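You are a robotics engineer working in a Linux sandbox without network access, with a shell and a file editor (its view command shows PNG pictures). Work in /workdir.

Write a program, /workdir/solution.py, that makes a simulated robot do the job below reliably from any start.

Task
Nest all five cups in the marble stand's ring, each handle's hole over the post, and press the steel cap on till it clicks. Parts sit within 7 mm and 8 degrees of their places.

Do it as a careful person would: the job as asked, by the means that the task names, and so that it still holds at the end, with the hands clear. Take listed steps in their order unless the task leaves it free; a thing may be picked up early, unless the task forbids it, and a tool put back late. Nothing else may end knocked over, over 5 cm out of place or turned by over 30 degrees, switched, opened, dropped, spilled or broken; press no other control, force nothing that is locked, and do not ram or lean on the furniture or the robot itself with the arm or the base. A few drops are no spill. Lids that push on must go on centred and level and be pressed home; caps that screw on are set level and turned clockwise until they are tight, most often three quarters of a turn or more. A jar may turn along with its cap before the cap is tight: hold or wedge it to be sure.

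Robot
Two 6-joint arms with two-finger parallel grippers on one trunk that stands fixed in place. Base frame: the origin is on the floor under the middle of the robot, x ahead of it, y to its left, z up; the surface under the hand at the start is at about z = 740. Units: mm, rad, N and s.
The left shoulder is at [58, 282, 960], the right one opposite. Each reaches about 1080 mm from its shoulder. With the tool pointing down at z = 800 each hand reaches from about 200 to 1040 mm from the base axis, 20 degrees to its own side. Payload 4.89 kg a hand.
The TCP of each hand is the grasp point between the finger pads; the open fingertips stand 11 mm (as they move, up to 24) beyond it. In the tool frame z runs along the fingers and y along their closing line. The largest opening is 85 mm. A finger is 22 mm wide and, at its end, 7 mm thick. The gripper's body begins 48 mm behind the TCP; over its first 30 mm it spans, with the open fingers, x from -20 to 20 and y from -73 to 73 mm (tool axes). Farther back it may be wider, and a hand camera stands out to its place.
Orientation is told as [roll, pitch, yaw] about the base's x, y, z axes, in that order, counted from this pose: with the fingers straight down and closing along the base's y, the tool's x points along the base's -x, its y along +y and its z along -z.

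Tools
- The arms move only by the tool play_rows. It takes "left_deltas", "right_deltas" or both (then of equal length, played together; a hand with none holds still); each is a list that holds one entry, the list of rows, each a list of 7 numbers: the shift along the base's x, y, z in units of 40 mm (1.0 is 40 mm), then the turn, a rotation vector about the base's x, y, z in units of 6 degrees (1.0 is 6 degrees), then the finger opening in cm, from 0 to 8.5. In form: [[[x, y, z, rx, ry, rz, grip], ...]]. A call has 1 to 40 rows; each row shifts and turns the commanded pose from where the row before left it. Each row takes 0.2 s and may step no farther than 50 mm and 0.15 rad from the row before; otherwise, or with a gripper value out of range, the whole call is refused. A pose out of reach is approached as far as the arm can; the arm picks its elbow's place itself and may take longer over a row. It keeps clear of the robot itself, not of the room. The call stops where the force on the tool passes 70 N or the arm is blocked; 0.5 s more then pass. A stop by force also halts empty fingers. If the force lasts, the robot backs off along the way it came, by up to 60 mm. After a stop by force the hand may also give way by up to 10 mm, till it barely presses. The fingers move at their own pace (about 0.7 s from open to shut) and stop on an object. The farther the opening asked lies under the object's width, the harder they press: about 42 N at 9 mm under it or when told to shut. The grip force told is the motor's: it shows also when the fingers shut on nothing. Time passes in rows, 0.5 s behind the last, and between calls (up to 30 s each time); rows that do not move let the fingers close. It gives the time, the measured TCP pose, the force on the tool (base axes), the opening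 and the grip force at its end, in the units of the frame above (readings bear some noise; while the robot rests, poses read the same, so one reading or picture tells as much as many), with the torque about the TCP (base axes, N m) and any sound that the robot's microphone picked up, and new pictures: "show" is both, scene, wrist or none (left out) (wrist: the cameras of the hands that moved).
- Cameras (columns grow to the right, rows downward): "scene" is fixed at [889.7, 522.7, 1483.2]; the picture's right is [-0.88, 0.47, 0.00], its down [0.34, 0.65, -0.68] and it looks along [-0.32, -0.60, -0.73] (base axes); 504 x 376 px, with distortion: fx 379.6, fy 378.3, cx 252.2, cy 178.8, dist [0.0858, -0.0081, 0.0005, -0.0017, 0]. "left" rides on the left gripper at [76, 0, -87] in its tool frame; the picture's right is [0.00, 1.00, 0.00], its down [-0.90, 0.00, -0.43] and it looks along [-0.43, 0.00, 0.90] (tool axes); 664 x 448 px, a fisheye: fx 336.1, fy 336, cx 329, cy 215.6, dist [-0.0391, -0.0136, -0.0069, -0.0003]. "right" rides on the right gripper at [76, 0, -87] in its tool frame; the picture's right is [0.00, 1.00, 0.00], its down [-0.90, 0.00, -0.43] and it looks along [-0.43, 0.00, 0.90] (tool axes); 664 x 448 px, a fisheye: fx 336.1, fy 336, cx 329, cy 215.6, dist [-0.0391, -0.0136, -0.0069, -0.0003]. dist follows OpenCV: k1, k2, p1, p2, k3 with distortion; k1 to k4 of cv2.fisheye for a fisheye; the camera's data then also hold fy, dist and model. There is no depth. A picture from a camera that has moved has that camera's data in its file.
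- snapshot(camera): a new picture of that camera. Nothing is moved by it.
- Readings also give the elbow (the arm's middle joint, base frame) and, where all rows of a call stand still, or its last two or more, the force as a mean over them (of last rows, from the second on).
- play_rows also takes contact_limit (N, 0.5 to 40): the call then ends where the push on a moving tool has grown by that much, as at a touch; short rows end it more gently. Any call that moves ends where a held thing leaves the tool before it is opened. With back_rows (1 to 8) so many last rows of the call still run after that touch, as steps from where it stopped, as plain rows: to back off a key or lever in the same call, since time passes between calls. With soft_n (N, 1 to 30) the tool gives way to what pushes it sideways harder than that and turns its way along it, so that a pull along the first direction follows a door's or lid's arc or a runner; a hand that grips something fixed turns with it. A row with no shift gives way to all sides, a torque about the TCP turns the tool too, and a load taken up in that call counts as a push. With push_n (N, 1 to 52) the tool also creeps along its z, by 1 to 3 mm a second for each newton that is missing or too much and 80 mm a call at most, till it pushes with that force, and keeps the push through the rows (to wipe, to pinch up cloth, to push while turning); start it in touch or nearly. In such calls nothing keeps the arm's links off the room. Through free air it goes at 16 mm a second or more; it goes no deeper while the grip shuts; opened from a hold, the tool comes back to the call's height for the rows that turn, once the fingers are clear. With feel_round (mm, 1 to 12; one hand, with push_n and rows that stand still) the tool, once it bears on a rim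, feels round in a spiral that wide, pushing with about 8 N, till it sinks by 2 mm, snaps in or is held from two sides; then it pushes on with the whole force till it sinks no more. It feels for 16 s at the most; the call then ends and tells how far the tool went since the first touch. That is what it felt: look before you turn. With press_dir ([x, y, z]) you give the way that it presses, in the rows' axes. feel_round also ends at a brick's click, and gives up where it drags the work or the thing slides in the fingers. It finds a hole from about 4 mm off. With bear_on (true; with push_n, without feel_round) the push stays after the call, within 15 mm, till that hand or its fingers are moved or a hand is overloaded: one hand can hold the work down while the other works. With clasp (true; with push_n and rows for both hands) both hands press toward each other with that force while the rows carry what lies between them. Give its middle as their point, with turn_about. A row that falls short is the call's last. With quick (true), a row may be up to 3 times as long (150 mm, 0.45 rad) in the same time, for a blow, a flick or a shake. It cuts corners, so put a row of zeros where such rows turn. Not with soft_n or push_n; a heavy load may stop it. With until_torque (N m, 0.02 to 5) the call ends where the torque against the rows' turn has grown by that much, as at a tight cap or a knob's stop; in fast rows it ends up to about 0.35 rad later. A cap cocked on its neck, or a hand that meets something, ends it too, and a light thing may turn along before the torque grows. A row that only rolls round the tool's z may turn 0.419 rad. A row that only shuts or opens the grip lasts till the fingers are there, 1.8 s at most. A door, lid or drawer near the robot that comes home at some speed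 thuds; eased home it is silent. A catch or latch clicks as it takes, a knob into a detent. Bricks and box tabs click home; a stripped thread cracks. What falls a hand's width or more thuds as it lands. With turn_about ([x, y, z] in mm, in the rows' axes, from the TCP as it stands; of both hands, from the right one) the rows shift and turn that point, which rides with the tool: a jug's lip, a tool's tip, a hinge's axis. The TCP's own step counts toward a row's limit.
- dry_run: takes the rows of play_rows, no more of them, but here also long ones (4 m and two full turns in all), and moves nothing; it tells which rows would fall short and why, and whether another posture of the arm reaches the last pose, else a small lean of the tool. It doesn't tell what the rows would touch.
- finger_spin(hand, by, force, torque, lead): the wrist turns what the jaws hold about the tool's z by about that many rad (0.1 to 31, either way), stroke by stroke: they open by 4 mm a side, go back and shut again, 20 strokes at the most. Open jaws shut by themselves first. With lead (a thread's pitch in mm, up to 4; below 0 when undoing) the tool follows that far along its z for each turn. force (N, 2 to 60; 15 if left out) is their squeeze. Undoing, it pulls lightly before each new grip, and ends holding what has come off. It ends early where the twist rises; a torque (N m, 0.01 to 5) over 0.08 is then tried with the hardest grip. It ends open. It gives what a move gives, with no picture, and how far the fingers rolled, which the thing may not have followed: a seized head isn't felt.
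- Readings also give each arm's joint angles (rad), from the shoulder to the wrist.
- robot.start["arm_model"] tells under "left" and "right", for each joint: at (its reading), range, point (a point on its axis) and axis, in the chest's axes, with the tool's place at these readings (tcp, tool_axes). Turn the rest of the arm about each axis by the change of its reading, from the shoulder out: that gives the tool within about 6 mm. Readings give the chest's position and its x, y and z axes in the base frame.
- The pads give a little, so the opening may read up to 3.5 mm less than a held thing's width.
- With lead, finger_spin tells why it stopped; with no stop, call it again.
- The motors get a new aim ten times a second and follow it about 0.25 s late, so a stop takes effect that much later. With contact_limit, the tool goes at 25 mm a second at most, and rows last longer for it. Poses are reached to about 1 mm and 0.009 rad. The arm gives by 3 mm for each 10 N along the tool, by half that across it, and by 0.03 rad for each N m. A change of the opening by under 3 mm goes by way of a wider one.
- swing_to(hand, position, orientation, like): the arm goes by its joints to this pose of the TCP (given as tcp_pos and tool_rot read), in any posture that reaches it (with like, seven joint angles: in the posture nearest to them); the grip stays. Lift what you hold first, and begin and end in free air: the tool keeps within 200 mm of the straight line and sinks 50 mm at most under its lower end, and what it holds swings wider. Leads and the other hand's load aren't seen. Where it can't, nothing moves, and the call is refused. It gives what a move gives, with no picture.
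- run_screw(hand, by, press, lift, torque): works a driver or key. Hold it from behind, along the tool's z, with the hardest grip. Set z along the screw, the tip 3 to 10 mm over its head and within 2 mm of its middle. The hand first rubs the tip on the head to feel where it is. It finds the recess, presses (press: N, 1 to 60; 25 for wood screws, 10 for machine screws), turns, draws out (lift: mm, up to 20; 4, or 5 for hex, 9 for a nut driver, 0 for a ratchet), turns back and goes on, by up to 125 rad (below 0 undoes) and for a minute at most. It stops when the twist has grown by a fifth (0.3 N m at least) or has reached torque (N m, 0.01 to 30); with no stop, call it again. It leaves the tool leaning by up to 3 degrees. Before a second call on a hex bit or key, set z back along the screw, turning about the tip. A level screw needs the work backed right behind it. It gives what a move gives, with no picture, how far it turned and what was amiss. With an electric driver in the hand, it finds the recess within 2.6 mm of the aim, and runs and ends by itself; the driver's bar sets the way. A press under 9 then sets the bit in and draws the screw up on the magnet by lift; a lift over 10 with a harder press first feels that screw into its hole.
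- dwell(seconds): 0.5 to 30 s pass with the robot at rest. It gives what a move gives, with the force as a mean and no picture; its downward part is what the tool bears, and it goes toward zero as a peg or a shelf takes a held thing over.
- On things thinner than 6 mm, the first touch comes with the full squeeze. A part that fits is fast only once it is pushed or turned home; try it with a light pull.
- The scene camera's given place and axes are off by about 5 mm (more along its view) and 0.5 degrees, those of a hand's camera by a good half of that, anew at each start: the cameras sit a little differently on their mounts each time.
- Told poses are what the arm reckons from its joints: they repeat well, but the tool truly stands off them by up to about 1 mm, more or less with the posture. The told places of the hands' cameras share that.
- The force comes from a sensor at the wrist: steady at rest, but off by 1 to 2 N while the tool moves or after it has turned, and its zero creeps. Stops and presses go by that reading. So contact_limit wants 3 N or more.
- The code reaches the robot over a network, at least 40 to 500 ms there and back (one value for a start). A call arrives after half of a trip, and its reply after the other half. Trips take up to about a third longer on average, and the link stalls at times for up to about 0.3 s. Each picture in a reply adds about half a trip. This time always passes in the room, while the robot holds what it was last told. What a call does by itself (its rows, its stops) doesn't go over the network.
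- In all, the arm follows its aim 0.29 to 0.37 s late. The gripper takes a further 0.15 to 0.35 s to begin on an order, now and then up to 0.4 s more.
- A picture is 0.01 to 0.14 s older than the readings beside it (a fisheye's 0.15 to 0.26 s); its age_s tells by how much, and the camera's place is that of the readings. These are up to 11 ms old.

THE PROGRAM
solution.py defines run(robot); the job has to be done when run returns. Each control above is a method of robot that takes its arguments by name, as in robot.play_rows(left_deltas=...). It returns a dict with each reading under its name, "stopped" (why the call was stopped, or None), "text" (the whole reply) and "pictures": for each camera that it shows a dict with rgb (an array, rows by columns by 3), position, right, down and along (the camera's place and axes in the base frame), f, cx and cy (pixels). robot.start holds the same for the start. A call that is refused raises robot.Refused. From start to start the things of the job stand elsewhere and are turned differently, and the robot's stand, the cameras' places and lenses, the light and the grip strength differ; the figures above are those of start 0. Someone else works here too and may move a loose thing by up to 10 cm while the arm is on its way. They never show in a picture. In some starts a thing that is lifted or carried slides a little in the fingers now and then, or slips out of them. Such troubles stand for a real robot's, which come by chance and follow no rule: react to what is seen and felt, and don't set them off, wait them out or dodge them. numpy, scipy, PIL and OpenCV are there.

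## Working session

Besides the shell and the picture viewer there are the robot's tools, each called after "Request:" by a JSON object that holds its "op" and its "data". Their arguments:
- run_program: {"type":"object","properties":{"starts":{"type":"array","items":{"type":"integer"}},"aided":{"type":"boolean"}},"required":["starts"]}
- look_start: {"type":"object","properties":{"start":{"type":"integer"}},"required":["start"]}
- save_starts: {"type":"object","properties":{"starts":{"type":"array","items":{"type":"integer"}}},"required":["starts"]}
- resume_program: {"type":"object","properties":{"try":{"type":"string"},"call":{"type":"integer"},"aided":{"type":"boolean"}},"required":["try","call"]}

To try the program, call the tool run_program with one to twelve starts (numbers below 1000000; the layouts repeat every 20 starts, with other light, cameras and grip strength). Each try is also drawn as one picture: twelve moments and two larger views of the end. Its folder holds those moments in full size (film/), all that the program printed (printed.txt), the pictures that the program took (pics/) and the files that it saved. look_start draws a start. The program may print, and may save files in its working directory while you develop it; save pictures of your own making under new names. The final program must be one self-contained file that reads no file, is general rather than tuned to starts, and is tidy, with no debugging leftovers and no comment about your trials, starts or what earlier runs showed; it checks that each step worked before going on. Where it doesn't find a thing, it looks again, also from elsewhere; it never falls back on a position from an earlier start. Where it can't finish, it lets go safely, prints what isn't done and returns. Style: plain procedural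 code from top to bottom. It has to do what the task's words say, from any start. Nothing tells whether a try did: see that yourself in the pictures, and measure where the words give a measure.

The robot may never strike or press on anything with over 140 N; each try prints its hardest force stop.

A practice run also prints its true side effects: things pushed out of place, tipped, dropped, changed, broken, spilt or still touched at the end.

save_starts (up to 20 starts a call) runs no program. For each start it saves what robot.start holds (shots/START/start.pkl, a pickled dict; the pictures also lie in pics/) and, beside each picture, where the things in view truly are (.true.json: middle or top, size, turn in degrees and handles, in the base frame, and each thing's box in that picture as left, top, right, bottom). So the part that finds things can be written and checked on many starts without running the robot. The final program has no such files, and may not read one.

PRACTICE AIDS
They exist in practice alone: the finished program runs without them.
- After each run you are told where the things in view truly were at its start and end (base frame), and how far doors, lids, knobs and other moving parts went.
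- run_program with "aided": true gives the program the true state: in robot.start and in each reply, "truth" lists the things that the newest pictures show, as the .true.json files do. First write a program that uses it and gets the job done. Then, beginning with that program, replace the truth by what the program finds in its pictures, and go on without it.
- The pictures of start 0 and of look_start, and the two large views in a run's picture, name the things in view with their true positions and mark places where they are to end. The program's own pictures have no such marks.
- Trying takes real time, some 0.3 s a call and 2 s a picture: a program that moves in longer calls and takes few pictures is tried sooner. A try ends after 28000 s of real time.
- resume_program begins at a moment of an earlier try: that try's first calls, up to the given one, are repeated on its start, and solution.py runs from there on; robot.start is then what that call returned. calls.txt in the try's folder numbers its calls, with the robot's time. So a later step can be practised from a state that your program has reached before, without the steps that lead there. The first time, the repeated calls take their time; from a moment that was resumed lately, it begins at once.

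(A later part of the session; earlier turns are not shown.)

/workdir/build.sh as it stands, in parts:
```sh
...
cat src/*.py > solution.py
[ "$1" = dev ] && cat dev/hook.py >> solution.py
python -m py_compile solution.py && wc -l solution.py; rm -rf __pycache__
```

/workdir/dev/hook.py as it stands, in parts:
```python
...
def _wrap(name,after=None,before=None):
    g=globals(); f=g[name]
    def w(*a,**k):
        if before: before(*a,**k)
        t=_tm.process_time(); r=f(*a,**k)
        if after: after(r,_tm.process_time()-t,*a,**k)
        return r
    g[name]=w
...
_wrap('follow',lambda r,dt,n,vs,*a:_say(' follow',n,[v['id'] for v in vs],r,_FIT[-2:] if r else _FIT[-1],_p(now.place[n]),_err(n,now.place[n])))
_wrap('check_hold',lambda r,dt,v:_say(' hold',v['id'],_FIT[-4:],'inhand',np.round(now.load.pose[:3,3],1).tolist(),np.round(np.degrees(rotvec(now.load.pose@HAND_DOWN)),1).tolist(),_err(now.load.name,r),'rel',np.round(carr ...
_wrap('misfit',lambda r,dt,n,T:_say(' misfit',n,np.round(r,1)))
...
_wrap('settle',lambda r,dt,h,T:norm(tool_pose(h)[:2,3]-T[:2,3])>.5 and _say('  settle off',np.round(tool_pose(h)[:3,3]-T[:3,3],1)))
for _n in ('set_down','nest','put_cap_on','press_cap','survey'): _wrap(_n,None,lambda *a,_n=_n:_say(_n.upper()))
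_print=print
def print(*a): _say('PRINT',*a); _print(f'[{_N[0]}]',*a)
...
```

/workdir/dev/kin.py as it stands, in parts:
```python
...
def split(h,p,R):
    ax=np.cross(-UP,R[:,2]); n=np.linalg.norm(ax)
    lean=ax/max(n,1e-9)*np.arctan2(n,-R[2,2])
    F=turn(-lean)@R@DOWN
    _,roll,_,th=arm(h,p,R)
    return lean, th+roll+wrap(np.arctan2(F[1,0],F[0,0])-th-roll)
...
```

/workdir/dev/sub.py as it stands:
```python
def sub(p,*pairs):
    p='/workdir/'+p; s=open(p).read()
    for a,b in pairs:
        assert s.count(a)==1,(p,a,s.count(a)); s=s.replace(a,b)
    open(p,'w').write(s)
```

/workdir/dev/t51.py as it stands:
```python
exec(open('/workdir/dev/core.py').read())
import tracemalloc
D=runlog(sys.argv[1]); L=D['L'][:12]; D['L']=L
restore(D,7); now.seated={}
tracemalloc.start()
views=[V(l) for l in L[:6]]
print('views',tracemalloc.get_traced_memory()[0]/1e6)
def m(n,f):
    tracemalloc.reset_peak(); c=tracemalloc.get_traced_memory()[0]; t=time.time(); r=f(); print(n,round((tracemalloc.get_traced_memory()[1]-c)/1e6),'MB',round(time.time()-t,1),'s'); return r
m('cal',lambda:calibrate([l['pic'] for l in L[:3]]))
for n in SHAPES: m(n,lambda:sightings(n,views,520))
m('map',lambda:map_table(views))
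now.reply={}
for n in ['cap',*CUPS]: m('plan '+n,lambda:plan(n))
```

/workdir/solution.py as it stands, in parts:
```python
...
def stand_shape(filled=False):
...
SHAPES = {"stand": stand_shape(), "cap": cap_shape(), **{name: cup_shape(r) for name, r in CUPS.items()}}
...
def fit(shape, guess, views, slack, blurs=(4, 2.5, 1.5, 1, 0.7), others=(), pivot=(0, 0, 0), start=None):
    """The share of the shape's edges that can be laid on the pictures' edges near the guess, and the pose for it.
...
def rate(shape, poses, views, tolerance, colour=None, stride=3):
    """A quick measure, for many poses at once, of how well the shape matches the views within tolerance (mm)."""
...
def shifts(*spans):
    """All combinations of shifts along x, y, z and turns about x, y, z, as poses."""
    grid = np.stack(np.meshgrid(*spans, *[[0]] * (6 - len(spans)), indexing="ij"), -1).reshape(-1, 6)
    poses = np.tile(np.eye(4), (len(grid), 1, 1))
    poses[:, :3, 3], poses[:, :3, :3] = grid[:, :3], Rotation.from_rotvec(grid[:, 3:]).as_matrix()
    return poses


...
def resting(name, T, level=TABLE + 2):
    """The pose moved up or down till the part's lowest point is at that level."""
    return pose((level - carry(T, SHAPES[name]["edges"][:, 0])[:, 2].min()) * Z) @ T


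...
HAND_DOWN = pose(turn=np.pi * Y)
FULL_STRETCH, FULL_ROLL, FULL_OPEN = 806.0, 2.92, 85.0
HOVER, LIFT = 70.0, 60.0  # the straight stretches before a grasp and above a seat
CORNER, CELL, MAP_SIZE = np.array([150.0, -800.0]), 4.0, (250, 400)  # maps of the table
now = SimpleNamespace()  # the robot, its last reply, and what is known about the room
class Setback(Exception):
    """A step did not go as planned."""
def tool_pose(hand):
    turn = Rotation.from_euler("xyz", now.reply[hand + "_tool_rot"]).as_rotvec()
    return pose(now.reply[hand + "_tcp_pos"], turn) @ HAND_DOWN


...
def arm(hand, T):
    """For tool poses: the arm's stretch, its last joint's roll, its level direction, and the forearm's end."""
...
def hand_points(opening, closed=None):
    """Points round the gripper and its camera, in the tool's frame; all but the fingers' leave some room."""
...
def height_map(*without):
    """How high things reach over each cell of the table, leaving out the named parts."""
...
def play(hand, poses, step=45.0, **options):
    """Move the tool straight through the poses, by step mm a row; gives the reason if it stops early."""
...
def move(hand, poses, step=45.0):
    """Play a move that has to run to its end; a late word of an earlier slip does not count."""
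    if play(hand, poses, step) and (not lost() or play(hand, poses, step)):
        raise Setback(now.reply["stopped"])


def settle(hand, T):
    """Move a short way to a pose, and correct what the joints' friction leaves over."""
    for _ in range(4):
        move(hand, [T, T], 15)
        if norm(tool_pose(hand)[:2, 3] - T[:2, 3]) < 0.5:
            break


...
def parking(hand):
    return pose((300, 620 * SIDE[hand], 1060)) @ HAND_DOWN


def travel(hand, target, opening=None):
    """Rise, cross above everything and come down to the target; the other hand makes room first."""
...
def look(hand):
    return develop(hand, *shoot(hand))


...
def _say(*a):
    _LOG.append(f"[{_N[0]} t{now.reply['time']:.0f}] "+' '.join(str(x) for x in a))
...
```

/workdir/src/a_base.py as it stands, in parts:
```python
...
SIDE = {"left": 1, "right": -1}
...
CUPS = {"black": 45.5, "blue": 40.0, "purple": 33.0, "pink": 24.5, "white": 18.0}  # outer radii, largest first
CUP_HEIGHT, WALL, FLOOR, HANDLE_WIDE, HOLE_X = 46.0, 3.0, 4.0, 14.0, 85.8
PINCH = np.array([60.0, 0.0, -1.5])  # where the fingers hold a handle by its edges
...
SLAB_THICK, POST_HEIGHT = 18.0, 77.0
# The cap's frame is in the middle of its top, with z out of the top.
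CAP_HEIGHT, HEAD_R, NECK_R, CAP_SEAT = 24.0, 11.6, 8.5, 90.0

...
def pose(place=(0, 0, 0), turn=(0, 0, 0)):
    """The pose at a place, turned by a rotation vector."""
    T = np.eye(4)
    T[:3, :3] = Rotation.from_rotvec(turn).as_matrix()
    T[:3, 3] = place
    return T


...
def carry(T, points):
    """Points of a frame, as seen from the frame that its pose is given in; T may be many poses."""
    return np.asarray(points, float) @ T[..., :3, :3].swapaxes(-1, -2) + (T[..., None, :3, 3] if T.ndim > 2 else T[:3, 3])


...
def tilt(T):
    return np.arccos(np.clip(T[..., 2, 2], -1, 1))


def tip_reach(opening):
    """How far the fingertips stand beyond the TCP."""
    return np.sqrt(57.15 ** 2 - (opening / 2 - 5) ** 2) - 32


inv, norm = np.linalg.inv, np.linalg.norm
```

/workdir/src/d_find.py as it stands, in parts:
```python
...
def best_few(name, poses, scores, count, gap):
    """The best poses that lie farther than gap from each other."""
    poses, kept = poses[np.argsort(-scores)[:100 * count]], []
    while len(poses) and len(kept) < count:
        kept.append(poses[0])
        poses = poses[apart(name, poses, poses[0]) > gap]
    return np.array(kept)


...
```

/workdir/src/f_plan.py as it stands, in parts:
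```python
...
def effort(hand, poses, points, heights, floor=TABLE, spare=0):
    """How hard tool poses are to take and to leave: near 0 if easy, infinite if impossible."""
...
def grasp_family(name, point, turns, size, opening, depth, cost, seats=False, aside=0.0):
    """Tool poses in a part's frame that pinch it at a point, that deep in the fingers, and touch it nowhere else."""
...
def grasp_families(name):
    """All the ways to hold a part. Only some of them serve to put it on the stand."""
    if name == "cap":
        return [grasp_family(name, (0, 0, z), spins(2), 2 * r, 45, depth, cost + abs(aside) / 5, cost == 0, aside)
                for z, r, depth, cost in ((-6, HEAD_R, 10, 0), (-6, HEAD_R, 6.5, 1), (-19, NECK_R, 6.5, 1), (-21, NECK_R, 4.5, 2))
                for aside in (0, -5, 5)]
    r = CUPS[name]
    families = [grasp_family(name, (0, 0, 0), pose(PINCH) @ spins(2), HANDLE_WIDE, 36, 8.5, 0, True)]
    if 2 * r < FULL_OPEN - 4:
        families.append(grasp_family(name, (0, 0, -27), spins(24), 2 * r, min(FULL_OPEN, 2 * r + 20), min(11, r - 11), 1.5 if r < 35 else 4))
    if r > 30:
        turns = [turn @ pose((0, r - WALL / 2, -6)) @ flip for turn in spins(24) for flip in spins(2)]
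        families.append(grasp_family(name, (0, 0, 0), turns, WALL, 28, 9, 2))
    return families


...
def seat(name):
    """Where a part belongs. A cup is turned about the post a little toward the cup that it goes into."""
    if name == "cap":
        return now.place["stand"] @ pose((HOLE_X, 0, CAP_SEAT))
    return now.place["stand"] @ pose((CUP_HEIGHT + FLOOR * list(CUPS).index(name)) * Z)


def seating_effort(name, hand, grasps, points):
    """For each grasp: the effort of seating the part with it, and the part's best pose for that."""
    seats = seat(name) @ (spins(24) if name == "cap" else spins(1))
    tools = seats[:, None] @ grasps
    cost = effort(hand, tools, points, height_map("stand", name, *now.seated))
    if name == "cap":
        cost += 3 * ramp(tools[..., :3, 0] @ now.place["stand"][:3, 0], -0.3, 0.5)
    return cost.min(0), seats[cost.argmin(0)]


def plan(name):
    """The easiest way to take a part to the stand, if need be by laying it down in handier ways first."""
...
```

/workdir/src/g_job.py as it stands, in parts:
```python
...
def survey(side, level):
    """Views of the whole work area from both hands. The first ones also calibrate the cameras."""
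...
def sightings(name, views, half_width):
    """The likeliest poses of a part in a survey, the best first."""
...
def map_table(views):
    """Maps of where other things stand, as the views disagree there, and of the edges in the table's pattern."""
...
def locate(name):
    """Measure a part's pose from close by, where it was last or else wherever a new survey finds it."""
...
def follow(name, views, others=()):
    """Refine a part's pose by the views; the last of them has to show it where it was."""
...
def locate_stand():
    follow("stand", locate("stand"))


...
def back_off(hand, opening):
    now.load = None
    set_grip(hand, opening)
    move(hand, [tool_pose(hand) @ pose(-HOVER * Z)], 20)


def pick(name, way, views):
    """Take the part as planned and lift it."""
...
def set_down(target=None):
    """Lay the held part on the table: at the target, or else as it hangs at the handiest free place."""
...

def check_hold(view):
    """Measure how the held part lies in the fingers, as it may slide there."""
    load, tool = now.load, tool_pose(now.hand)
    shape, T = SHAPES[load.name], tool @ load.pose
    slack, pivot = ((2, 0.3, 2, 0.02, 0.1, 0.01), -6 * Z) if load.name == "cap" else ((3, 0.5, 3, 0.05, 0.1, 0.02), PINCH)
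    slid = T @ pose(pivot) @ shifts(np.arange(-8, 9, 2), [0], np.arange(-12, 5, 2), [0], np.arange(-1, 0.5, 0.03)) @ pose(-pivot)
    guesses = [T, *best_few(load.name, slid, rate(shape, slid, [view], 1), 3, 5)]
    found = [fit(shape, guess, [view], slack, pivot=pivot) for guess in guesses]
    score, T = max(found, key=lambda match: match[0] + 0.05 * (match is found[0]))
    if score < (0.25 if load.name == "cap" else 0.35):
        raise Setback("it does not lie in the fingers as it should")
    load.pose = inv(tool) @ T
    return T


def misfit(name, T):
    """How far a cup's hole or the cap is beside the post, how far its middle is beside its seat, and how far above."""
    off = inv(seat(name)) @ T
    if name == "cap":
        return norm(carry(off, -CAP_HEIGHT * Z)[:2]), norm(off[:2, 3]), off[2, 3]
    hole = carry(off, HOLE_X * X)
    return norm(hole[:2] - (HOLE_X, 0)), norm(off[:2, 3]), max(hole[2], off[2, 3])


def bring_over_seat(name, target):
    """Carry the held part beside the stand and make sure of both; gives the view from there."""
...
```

```bash
cd /workdir && for f in runs/01[2-5]*/log.txt; do echo $f; sed -n '/PUT_CAP_ON/,/PRESS_CAP/p' $f | grep -v "follow\|PUT_\|PRESS_\|match\|PLAN" | cut -c1-215 | sed 's/stopped in row//; s/the force on the tool changed by.*//' | tail -7; done 2>/dev/null | head -150
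```

```text
runs/012_start60/log.txt
runs/012_start80/log.txt
runs/013_start61/log.txt
[708 t1793] sight cap 1 [524.4, -553.6, 739.7] h176.6 t163.3 ERR [-265.7, -645.3, -84.8] truth h4.0 t0 5s
[718 t1828] SURVEY
[738 t1866] sight cap 4 [754.1, 73.4, 757.6] h70.3 t59.5 ERR [-39.0, -31.7, -84.5] truth h4.0 t0 6s
[789 t2026] SURVEY
[809 t2069] sight cap 3 [711.6, -469.0, 758.0] h112.2 t65.0 ERR [-78.9, -574.8, -83.1] truth h4.0 t0 5s
[843 t2178] PRINT the cap is nowhere to be seen
[845 t2190] PRINT Not done: cap
runs/013_start62/log.txt
[1206 t2953] sight cap 4 [805.6, -488.1, 747.6] h71.4 t78.8 ERR [379.0, -631.9, -6.7] truth h105.0 t90 4s
[1245 t3063] SURVEY
[1265 t3101] sight cap 3 [805.0, -527.3, 760.5] h11.0 t7.6 ERR [379.1, -660.9, -3.4] truth h105.0 t90 5s
[1295 t3190] SURVEY
[1315 t3232] sight cap 2 [571.2, -473.2, 743.2] h166.8 t166.9 ERR [145.4, -607.9, 2.9] truth h105.0 t90 4s
[1363 t3366] PRINT the cap is nowhere to be seen
[1365 t3376] PRINT Not done: cap
runs/013_start63/log.txt
runs/013_start65/log.txt
[526 t1233] sight cap 4 [557.6, -551.5, 757.1] h28.8 t66.5 ERR [-353.2, -578.1, -83.6] truth h-93.0 t0 4s
[573 t1366] SURVEY
[593 t1411] sight cap 4 [911.8, -20.0, 756.7] h-110.7 t62.2 ERR [15.9, -31.4, -84.9] truth h-93.0 t0 5s
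[633 t1534] SURVEY
[653 t1579] sight cap 1 [523.5, -476.2, 744.5] h-174.3 t169.0 ERR [-376.4, -495.3, -79.7] truth h-93.0 t0 6s
[683 t1671] PRINT the cap is nowhere to be seen
[685 t1682] PRINT Not done: cap
runs/013_start66/log.txt
runs/013_start67/log.txt
runs/013_start68/log.txt
[522 t1502] SURVEY
[542 t1550] sight cap 4 [268.5, -286.8, 765.3] h-0.8 t1.9 ERR [-512.7, -385.4, -81.7] truth h-135.0 t0 4s
[588 t1698] SURVEY
[608 t1748] sight cap 1 [278.0, -427.1, 756.2] h30.6 t83.8 ERR [-514.9, -525.8, -80.1] truth h-135.0 t0 6s
[615 t1771] PRINT cap: the arm did not get there
[626 t1805]  misfit cap [ 0.4  0.1 -2.2]
[628 t1817] PRINT The five cups are nested and the cap has clicked home.
runs/013_start71/log.txt
runs/013_start77/log.txt
runs/013_start80/log.txt
[348 t924]  hold 95 [0.56, 0.36, 0.33, 0.42] inhand [0.2, -0.1, 7.7] [-0.0, 0.0, -0.2] ERR [-0.3, 1.1, 0.5] truth h-110.0 t0 rel [-0.4, -0.4, -4.4]
[350 t926]    call right [506.8, -52.5, 856.2] F [-0.4, 0.4, 0.6] w 24.0 {'contact_limit': 4} [' 10 (right hand): 
[351 t929]    call right [506.7, -51.3, 854.6] F [-0.3, 0.5, 0.6] w 23.6 {'push_n': 10, 'feel_round': 4, 'press_dir': [0, 0, -1]} ['heard: snap', ' 4 (right hand): it sank and bears again, or is held f
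[352 t936]  hold 96 [0.42, 0.2, 0.33, 0.2] inhand [-0.1, -0.1, 7.1] [-0.0, -0.3, -0.2] ERR [-0.5, 1.7, 0.5] truth h-110.0 t1 rel [-0.3, -1.0, -24.4]
[352 t936]  misfit cap [ 1.   1.2 -0.4]
[363 t961]  misfit cap [ 0.3  0.2 -2.5]
[365 t969] PRINT The five cups are nested and the cap has clicked home.
runs/015_start70/log.txt
[269 t623]  hold 73 [0.5, 0.36, 0.42, 0.5] inhand [0.2, -0.4, 8.7] [-0.3, 0.9, 0.0] ERR [-0.5, -0.3, -0.5] truth h27.0 t1 rel [-0.0, 0.1, 36.7]
[272 t628]  hold 74 [0.44, 0.14, 0.26, 0.14] inhand [-0.1, -0.3, 9.4] [-0.2, 0.7, 0.0] ERR [-0.4, 0.4, -1.0] truth h28.0 t1 rel [0.4, 0.1, -5.8]
[275 t634]  hold 75 [0.53, 0.52, 0.37, 0.21] inhand [-0.0, -0.2, 9.4] [-0.1, 0.6, 0.0] ERR [-0.7, 0.0, -1.1] truth h27.0 t1 rel [-0.2, -0.1, -24.8]
[275 t634]  misfit cap [ 0.2  0.2 -0.8]
runs/015_start72/log.txt
[282 t712]  hold 73 [0.59, 0.26, 0.59, 0.55] inhand [0.1, -0.1, 7.7] [0.5, 1.0, -0.4] ERR [-1.0, 0.7, 0.2] truth h-107.0 t2 rel [-0.8, -0.7, 36.9]
[284 t716]  hold 74 [0.48, 0.27, 0.14, 0.23] inhand [0.3, -0.1, 7.2] [0.9, 0.9, -0.4] ERR [-1.1, 0.6, 0.3] truth h-111.0 t1 rel [0.2, -0.4, -4.5]
[286 t718]    call right [645.0, 1.8, 855.7] F [0.2, -0.3, 0.5] w 23.5 {'contact_limit': 4} [' 12 (right hand): 
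[287 t723]  hold 75 [0.5, 0.18, 0.24, 0.24] inhand [0.1, -0.0, 7.5] [0.6, 0.6, -0.4] ERR [-0.9, -0.0, 0.2] truth h-111.0 t1 rel [-0.1, 0.1, -23.6]
[287 t723]  misfit cap [0.2 0.1 0.4]
runs/015_start73/log.txt
[569 t1449]  hold 148 [0.57, 0.48, 0.54, 0.26] inhand [0.5, 0.2, 9.2] [0.2, 1.9, 0.2] ERR [-1.5, -0.8, 0.4] truth h-41.0 t1 rel [-1.4, 0.3, 36.0]
[572 t1454]  hold 149 [0.46, 0.35, 0.19, 0.34] inhand [0.8, 0.2, 8.9] [0.1, 1.6, 0.2] ERR [-1.5, -0.7, 0.5] truth h-41.0 t1 rel [-0.3, -0.5, -4.9]
[576 t1459]    call left [508.8, -14.4, 867.2] F [0.1, -0.6, -0.7] w 23.2 {'contact_limit': 4} [' 7 (left hand): 
[577 t1462]    call left [509.5, -14.1, 856.2] F [-1.0, 0.4, 1.5] w 23.2 {'push_n': 10, 'feel_round': 4, 'press_dir': [0, 0, -1]} ['heard: snap', ' 4 (left hand): it sank and bears again, or is held fr
[578 t1471]  hold 150 [0.44, 0.32, 0.19, 0.19] inhand [1.0, 0.1, 8.4] [0.1, 3.1, 0.2] ERR [-1.3, -0.7, 0.8] truth h-40.0 t0 rel [0.4, 0.6, -24.7]
[578 t1471]  misfit cap [ 0.7  0.6 -0.7]
runs/015_start74/log.txt
[240 t605]  hold 63 [0.48, 0.33, 0.4, 0.37] inhand [0.9, 0.1, 8.2] [0.5, -1.1, -0.2] ERR [-0.2, -0.0, -0.3] truth h-134.0 t1 rel [0.4, -0.5, 35.9]
[242 t608]  hold 64 [0.43, 0.37, 0.27, 0.22] inhand [0.7, 0.1, 8.4] [0.5, -0.4, -0.2] ERR [-0.6, 0.5, -0.2] truth h-134.0 t1 rel [-0.3, 0.1, -4.4]
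[245 t613]  hold 65 [0.47, 0.31, 0.46, 0.41] inhand [1.0, -0.0, 8.2] [0.8, -1.1, -0.2] ERR [-0.6, 0.5, -0.4] truth h-134.0 t1 rel [0.1, 0.1, -24.6]
[245 t613]  misfit cap [ 0.1  0.4 -0.6]
runs/015_start78/log.txt
[256 t692]  hold 67 [0.54, 0.39, 0.33, 0.53] inhand [0.0, 0.2, 8.2] [0.4, 0.6, -0.3] ERR [-0.5, -0.3, -1.3] truth h55.0 t1 rel [-0.8, -0.4, 36.8]
[258 t696]  hold 68 [0.49, 0.29, 0.23, 0.25] inhand [0.5, 0.1, 7.4] [0.8, 0.7, -0.3] ERR [-1.3, -0.3, -0.1] truth h55.0 t1 rel [-0.9, -0.2, -4.3]
[262 t703]   settle off [ 0.7 -0.   0.5]
[263 t703]    call right [650.8, 36.6, 865.0] F [-0.8, 0.2, 0.1] w 23.2 {'contact_limit': 4} [' 6 (right hand): 
[264 t705]    call right [648.1, 31.9, 855.4] F [0.5, 0.0, 1.1] w 23.2 {'push_n': 10, 'feel_round': 4, 'press_dir': [0, 0, -1]} [' 4 (right hand): it sank and bears again, or is held from two sides; th
[265 t715]  hold 69 [0.4, 0.23, 0.25, 0.19] inhand [0.9, 0.1, 7.0] [0.7, 0.2, -0.3] ERR [-1.2, 0.4, 0.4] truth h55.0 t1 rel [-0.8, -4.6, -22.9]
[265 t715]  misfit cap [4.7 5.2 1.1]
runs/015_start82/log.txt
[335 t842]  hold 86 [0.54, 0.33, 0.48, 0.42] inhand [0.2, -0.1, 7.4] [-0.0, 0.2, -0.3] ERR [0.1, -0.5, 0.3] truth h-25.0 t0 rel [-0.5, -0.2, 37.0]
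[339 t849]  hold 87 [0.51, 0.44, 0.44, 0.42] inhand [0.2, -0.1, 7.5] [-0.2, -0.5, -0.3] ERR [0.3, -0.6, 0.1] truth h-26.0 t1 rel [0.0, 0.3, -5.1]
[344 t855]    call left [733.4, -5.5, 855.4] F [-0.1, 0.0, 1.0] w 23.7 {'contact_limit': 4} [' 12 (left hand): 
[345 t860]  hold 88 [0.58, 0.57, 0.41, 0.35] inhand [0.2, -0.1, 7.3] [0.1, 0.4, -0.3] ERR [0.2, 0.0, 0.1] truth h-26.0 t1 rel [-1.1, 0.1, -24.1]
[345 t860]  misfit cap [ 1.1  0.6 -0.1]
runs/015_start83/log.txt
[329 t843]  hold 87 [0.67, 0.64, 0.62, 0.42] inhand [0.2, -0.3, 7.8] [-0.2, 1.0, -0.2] ERR [-0.0, 1.1, 0.1] truth h27.0 t1 rel [-1.2, 0.3, 36.5]
[331 t847]  hold 88 [0.54, 0.39, 0.45, 0.43] inhand [0.4, -0.2, 7.5] [-0.2, 1.4, -0.2] ERR [-0.6, 1.3, 0.1] truth h27.0 t0 rel [-0.3, -0.3, -4.0]
[334 t853]  hold 89 [0.57, 0.49, 0.42, 0.51] inhand [0.3, -0.2, 7.5] [-0.1, 1.3, -0.2] ERR [-0.9, 0.4, -0.2] truth h27.0 t1 rel [-0.3, 0.3, -24.4]
[334 t853]  misfit cap [ 0.4  0.5 -0.4]
runs/015_start97/log.txt
[255 t655]  hold 68 [0.55, 0.49, 0.52, 0.46] inhand [-6.9, -0.0, 9.1] [-0.1, 22.2, -0.2] ERR [-0.0, -0.2, -1.1] truth h140.0 t0 rel [-0.2, 0.2, 36.3]
[257 t658]  hold 69 [0.58, 0.52, 0.55, 0.48] inhand [-7.0, -0.0, 9.2] [0.0, 22.5, -0.3] ERR [-0.6, -0.3, -0.7] truth h140.0 t0 rel [0.3, 0.0, -5.9]
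[260 t665]  hold 70 [0.49, 0.4, 0.27, 0.49] inhand [-6.9, -0.0, 9.1] [-0.1, 22.2, -0.2] ERR [-0.3, -0.2, -0.8] truth h140.0 t0 rel [0.0, 0.1, -25.0]
[260 t665]  misfit cap [ 0.1  0.2 -1. ]
```

```bash
cd /workdir && cat runs/0{09,10,11,12,13,14,15}*/printed.txt 2>/dev/null | sed 's/^\[[0-9]*\] //; s/^[a-z]*: //' | cut -c1-70 | sort | uniq -c | sort -rn | head -30; grep -l "no longer" runs/*/printed.txt | while read f; do echo $f $(grep "no longer" $f | head -3 | tr '\n' ' '); done
```

```text
     46 the arm did not get there
     32 it slipped out of the fingers
     10 The five cups are nested and the cap has clicked home.
      9 row 2 steps farther than a row can; nothing moved
      7 the cap is nowhere to be seen
      7 Not done: cap
      4 stopped in row 1 (left hand): the held thing left the tool; the comman
      3 the stand is no longer where it was
      3 it does not go onto the post
      2 right hand would fall short: row 14, 15 (row 14: the arm would meet th
      2 it does not lie in the fingers as it should
      2 it does not go in
      2 ValueError: The truth value of an array with more than one element is 
      2 (to_do[0]):
      2   File "solution.py", line 885, in locate_stand
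      2   File "solution.py", line 876, in follow
      2   File "solution.py", line 1128, in w
      2   File "solution.py", line 1038, in stow
      2     ~~~~~~~~~~~~^^
      2     ~~~~~~^^^^^^^^^^^^^^^^^^^^^^^^^^
      2     t=_tm.process_time(); r=f(*a,**k)
      2     locate_stand()
      2     if score < 0.6 * SURE[name] or apart(name, T, old) > 6:
      2     follow("stand", locate("stand"))
      2        ^^^^^^^^^^^^^^^^^^^^^^^^
      2                     ~~~~^^^^^^^^^^
      2                             ~^^^^^^^^
      2 
      1 stopped in row 3 (left hand): the held thing left the tool; the comman
      1 it is no longer where it was
runs/013_start61/printed.txt [324] cap: it is no longer where it was [454] cap: the stand is no longer where it was
runs/013_start62/printed.txt [1057] cap: the stand is no longer where it was
runs/015_start73/printed.txt [195] purple: the stand is no longer where it was
```

```bash
cd /workdir && cat runs/01*/log.txt | grep -o "heard: [a-z ,]*" | sort | uniq -c; rm -rf src_v2; cp -r src src_v2; cat > /tmp/e1.py <<'E'
exec(open('/workdir/dev/sub.py').read())
sub('src/a_base.py',("CAP_HEIGHT, HEAD_R, NECK_R, CAP_SEAT = 24.0, 11.6, 8.5, 90.0","CAP_HEIGHT, HEAD_R, NECK_R, CAP_SEAT = 24.0, 11.6, 8.5, 88.0"))
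sub('src/d_find.py',("kept.append(poses[0])","kept.append(poses[0].copy())"))
sub('src/f_plan.py',
("""    r = CUPS[name]
    families = [grasp_family(name, (0, 0, 0), pose(PINCH) @ spins(2), HANDLE_WIDE, 36, 8.5, 0, True)]
""","""    r = CUPS[name]
    depth = 2 if misfit(name, now.place[name])[0] < 4 else 8.5  # on the post, the next handle lies close below
    families = [grasp_family(name, (0, 0, 0), pose(PINCH) @ spins(2), HANDLE_WIDE, 36, depth, 0, True)]
"""),
('''def seating_effort(''','''def misfit(name, T):
    """How far a cup's hole or the cap is beside the post, how far its middle is beside its seat, and how far above."""
    off = inv(seat(name)) @ T
    if name == "cap":
        return norm(carry(off, -CAP_HEIGHT * Z)[:2]), norm(off[:2, 3]), off[2, 3]
    hole = carry(off, HOLE_X * X)
    return norm(hole[:2] - (HOLE_X, 0)), norm(off[:2, 3]), max(hole[2], off[2, 3])


def seating_effort('''),
("Where a part belongs. A cup is turned about the post a little toward the cup that it goes into.","Where a part belongs."))
s=open('/workdir/src/g_job.py').read()
i=s.index('def check_hold(view):')
s=s[:i]+'''def check_hold(view, strict=True):
    """Measure how the held part lies in the fingers, as it may slide there; gives its pose."""
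    load, tool = now.load, tool_pose(now.hand)
    shape, T = SHAPES[load.name], tool @ load.pose
    slack, pivot = ((2, 0.3, 2, 0.02, 0.1, 0.01), -6 * Z) if load.name == "cap" else ((3, 0.5, 3, 0.05, 0.1, 0.02), PINCH)
    slid = T @ pose(pivot) @ shifts(np.arange(-8, 9, 2), [0], np.arange(-12, 5, 2), [0], np.arange(-1, 0.5, 0.03)) @ pose(-pivot)
    guesses = [T, *best_few(load.name, slid, rate(shape, slid, [view], 1), 3, 5)]
    found = [fit(shape, guess, [view], slack, pivot=pivot) for guess in guesses]
    score, T = max(found, key=lambda match: match[0] + 0.05 * (match is found[0]))
    if score > (0.25 if load.name == "cap" else 0.35):
        load.pose = inv(tool) @ T
    elif strict:
        raise Setback("it does not lie in the fingers as it should")
    return tool @ load.pose


def bring_to_stand(name, target):
    """Carry the held part to the stand, to where the camera sees both, and measure them."""
    hand, load = now.hand, now.load
    stops = np.array([pose(LIFT * Z + side * now.place["stand"][:3, 1]) @ target @ inv(load.pose)
                      for side in ((0,) if name == "cap" else (-125, 125))])
    cost = effort(hand, pose(-LIFT * Z) @ stops, hand_points(load.width), height_map(name, "stand", *now.seated))
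    travel(hand, stops[np.argmin(np.minimum(cost, 99) + norm(stops[:, :3, 3] - tool_pose(hand)[:3, 3], axis=1) / 150)])
    view = look(hand)
    if not follow("stand", [view], [(SHAPES[name], check_hold(view))]):
        raise Setback("the stand is no longer where it was")


def nest(name, target):
    """Lower the held cup into the ring or the cup before it, with its hole over the post."""
    hand, load = now.hand, now.load
    bring_to_stand(name, target)
    swing = 0.5 * list(now.seated.values())[-1][1, 3] / HOLE_X if now.seated else 0  # toward the cup before it
    for nudge in ((0, 0), (0, 0), (1.2, 0), (-1.2, 0), (0, 1.2), (0, -1.2)):
        aim = seat(name) @ pose((HOLE_X + nudge[0], nudge[1], 0), -swing * Z) @ pose(-HOLE_X * X)
        tool_at = lambda height: pose(height * Z) @ aim @ inv(load.pose)
        post_top = POST_HEIGHT + 3 - (inv(now.place["stand"]) @ aim)[2, 3]
        if effort(hand, tool_at(0)[None], hand_points(load.width), 0 * now.clutter, spare=9) == np.inf or tilt(load.pose) < 2.5:
            raise Setback("it has turned too far in the fingers")
        move(hand, [tool_at(LIFT)], 25)
        check_hold(look(hand))
        settle(hand, tool_at(LIFT))
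        if not play(hand, [tool_at(post_top + 4)], 4, contact_limit=4):
            check_hold(look(hand), strict=False)
            settle(hand, tool_at(post_top + 4))
            play(hand, [tool_at(-2)], 2, contact_limit=4)
        sunk = tool_pose(hand)[2, 3] < tool_at(11)[2, 3]  # the fingers would now lift the lower handles along
        beside_post, beside_seat, above = misfit(name, check_hold(look(hand), strict=False))
        if sunk or beside_post < 3 and beside_seat < 6 and above < post_top - 6:
            now.place[name] = seat(name)
            return back_off(hand, 30)
        move(hand, [pose((LIFT - above) * Z) @ tool_pose(hand)], 10)
    raise Setback("it does not go in")


def put_cap_on(target):
    """Slide the held cap down the post as far as it goes with a light touch."""
    hand, load, spin = now.hand, now.load, inv(seat("cap")) @ target
    bring_to_stand("cap", target)
    tool_at = lambda height: pose(height * Z) @ seat("cap") @ spin @ inv(load.pose)
    post_top, now.clicked = POST_HEIGHT + CAP_HEIGHT - CAP_SEAT, False
    settle(hand, tool_at(post_top + 8))
    check_hold(look(hand))
    settle(hand, tool_at(post_top + 4))
    play(hand, [tool_at(0)], 1.5, contact_limit=4)
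    if tool_pose(hand)[2, 3] > tool_at(post_top - 4)[2, 3]:  # it stands on the post's rim
        play(hand, [tool_pose(hand)] * 4, push_n=10, feel_round=3, press_dir=[0, 0, -1])
    T = check_hold(look(hand), strict=False)
    if misfit("cap", T)[2] > post_top - 4 and not now.clicked:
        raise Setback("it does not go onto the post")
    now.place["cap"] = pose(T[:3, 3])
    back_off(hand, 45)


def press_cap():
    """Press the cap with the tips of the shut fingers. It is home if it has clicked and its top is felt at its seat."""
    tools = np.array([now.place["cap"] @ spin @ pose(turn=pitch * Y) @ HAND_DOWN @ pose((9 * np.sign(pitch), 0, -tip_reach(0)))
                      for spin in spins(12) for pitch in (0, -0.15, 0.15, -0.3, 0.3)])
    cost = {hand: effort(hand, tools, hand_points(0), height_map("cap")) + 0.2 * abs(arm(hand, tools)[1] - arm(hand, tool_pose(hand))[1])
            for hand in SIDE}
    hand = min(SIDE, key=lambda hand: cost[hand].min() + (hand != now.hand))
    tool = tools[np.argmin(cost[hand])]
    travel(hand, pose(25 * Z) @ tool, 0)
    if play(hand, [pose(-12 * Z) @ tool], 3, contact_limit=4):
        for force in (15, 30, 50):
            if not now.clicked:
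                play(hand, [tool_pose(hand)] * 6, push_n=force, press_dir=[0, 0, -1])
    felt = pose((tool_pose(hand) - tool)[2, 3] * Z) @ now.place["cap"]
    move(hand, [pose(40 * Z) @ tool], 15)
    if not now.clicked or abs(misfit("cap", felt)[2]) > 5:
        raise Setback("it has not clicked home")
    now.seated["cap"] = inv(now.place["stand"]) @ felt


def attend(name):
    """Look where a part is, and either count it as seated or take it a step toward its seat."""
    views = locate(name)
    if norm((now.place[name] - seat(name))[:3, 3]) < 30 and not follow("stand", views):
        locate_stand()
    beside_post, beside_seat, above = misfit(name, now.place[name])
    on_post = beside_post < 3.5 and beside_seat < 5.5
    if on_post and name in CUPS and -2.7 < above < 2.2:
        now.seated[name] = inv(now.place["stand"]) @ now.place[name]
    elif on_post and name == "cap" and above < 10:
        now.place["cap"] = pose(now.place["cap"][:3, 3])
        press_cap()
    else:
        way = plan(name)
        pick(name, way, views)
        if beside_seat < 45:
            raise Setback("it did not sit right on the stand")
        if not way.seats:
            set_down(way.target)
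        elif name in CUPS:
            nest(name, way.target)
        else:
            put_cap_on(way.target)
            press_cap()


def step_back():
    """After a setback, lay the held part aside; the stand and the last cup in it are then looked at anew."""
    set_down()
    locate_stand()
    if now.seated:
        now.seated.popitem()


def to_do():
    return [name for name in (*CUPS, "cap") if name not in now.seated]


def run(robot):
    vars(now).update(robot=robot, reply=robot.start, hand="right", grip=dict.fromkeys(SIDE, FULL_OPEN), load=None,
                     mount={}, grey={}, place={}, seated={}, clutter=np.zeros(MAP_SIZE), wall=900.0,
                     clicked=False, chance=np.random.default_rng(0))
    SHAPES["stand"] = stand_shape()
    try:
        travel("left", parking("left"))
        now.overview = survey(220, 1030)
        for name in SHAPES:
            for T in sightings(name, now.overview, 520)[:1]:
                now.place[name] = T
                now.wall = max(now.wall, carry(T, SHAPES[name]["edges"][:, 0])[:, 0].max() + 50)
        now.clutter, now.pattern = map_table(now.overview)
        locate_stand()
        for _ in range(70):
            if not to_do():
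                break
            name, SHAPES["stand"] = to_do()[0], stand_shape(filled=bool(now.seated))
            try:
                if now.load:
                    step_back()
                else:
                    attend(name)
            except (Setback, robot.Refused) as trouble:
                print(f"{name}: {trouble}")
    except (Setback, LookupError, robot.Refused) as trouble:
        print(trouble)
    for release in (set_down, set_down, let_go):
        try:
            if now.load:
                release()
            travel(now.hand, parking(now.hand), FULL_OPEN)
            break
        except (Setback, robot.Refused) as trouble:
            print(trouble)
    print("Not done: " + ", ".join(to_do()) if to_do() else "The five cups are nested and the cap has clicked home.")
'''
open('/workdir/src/g_job.py','w').write(s)
sub('dev/hook.py',("_wrap('check_hold',lambda r,dt,v:","_wrap('check_hold',lambda r,dt,v,**k:"),("for _n in ('set_down','nest',","for _n in ('step_back','set_down','nest',"))
E
python /tmp/e1.py && ./build.sh dev && python -c "import ast;ast.parse(open('solution.py').read())"; cat build.sh; python dev/t51.py 015_start73 | head -4
```

```text
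      2 heard: pop
     12 heard: snap
1249 solution.py
#!/bin/bash
cd /workdir
cat src/*.py > solution.py
[ "$1" = dev ] && cat dev/hook.py >> solution.py
python -m py_compile solution.py && wc -l solution.py; rm -rf __pycache__
views 92.823027
cal 71 MB 1.2 s
stand 39 MB 10.9 s
cap 123 MB 24.1 s
```

```bash
cd /workdir && cat > /tmp/e2.py <<'E'
exec(open('/workdir/dev/sub.py').read())
sub('src/g_job.py',("""    if not now.clicked or abs(misfit("cap", felt)[2]) > 5:
        raise""","""    now.clicked &= abs(misfit("cap", felt)[2]) < 5
    if not now.clicked:
        raise"""))
E
python /tmp/e2.py
cat > dev/inject.py <<'E'

# ======== recovery drills (development only)
import os as _os
_S=int(_os.getcwd().split('start')[-1]) if 'start' in _os.getcwd() else -1
_DRILL={85:[('high','pink')],86:[('drop','purple',(3,2))],87:[('drop','cap',(-25,12))],88:[('high','blue'),('drop','white',(0,-6))],89:[('drop','black',(8,-14))]}.get(_S,[])
_misfit=misfit
def misfit(n,T):
    r=_misfit(n,T)
    if ('high',n) in _DRILL and not now.load and r[0]<3 and abs(r[2])<3:
        _DRILL.remove(('high',n)); _say('DRILL high',n); return r[0],r[1],3.0
    return r
_bts=bring_to_stand
def bring_to_stand(n,target):
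    _bts(n,target)
    for d in _DRILL:
        if d[:2]==('drop',n):
            _DRILL.remove(d); _say('DRILL drop',n)
            move(now.hand,[pose(carry(now.place['stand'],(*d[2],0))-now.place['stand'][:3,3]+(LIFT-(30 if n=='cap' else 0))*Z)@target@inv(now.load.pose)],25)
            now.grip[now.hand]=45; ld=now.load; now.load=None; play(now.hand,[tool_pose(now.hand)]*5)
            now.place[n]=resting(n,tool_pose(now.hand)@ld.pose); raise Setback('drill drop')
E
./build.sh dev && cat dev/inject.py >> solution.py
```

```text
1250 solution.py
```

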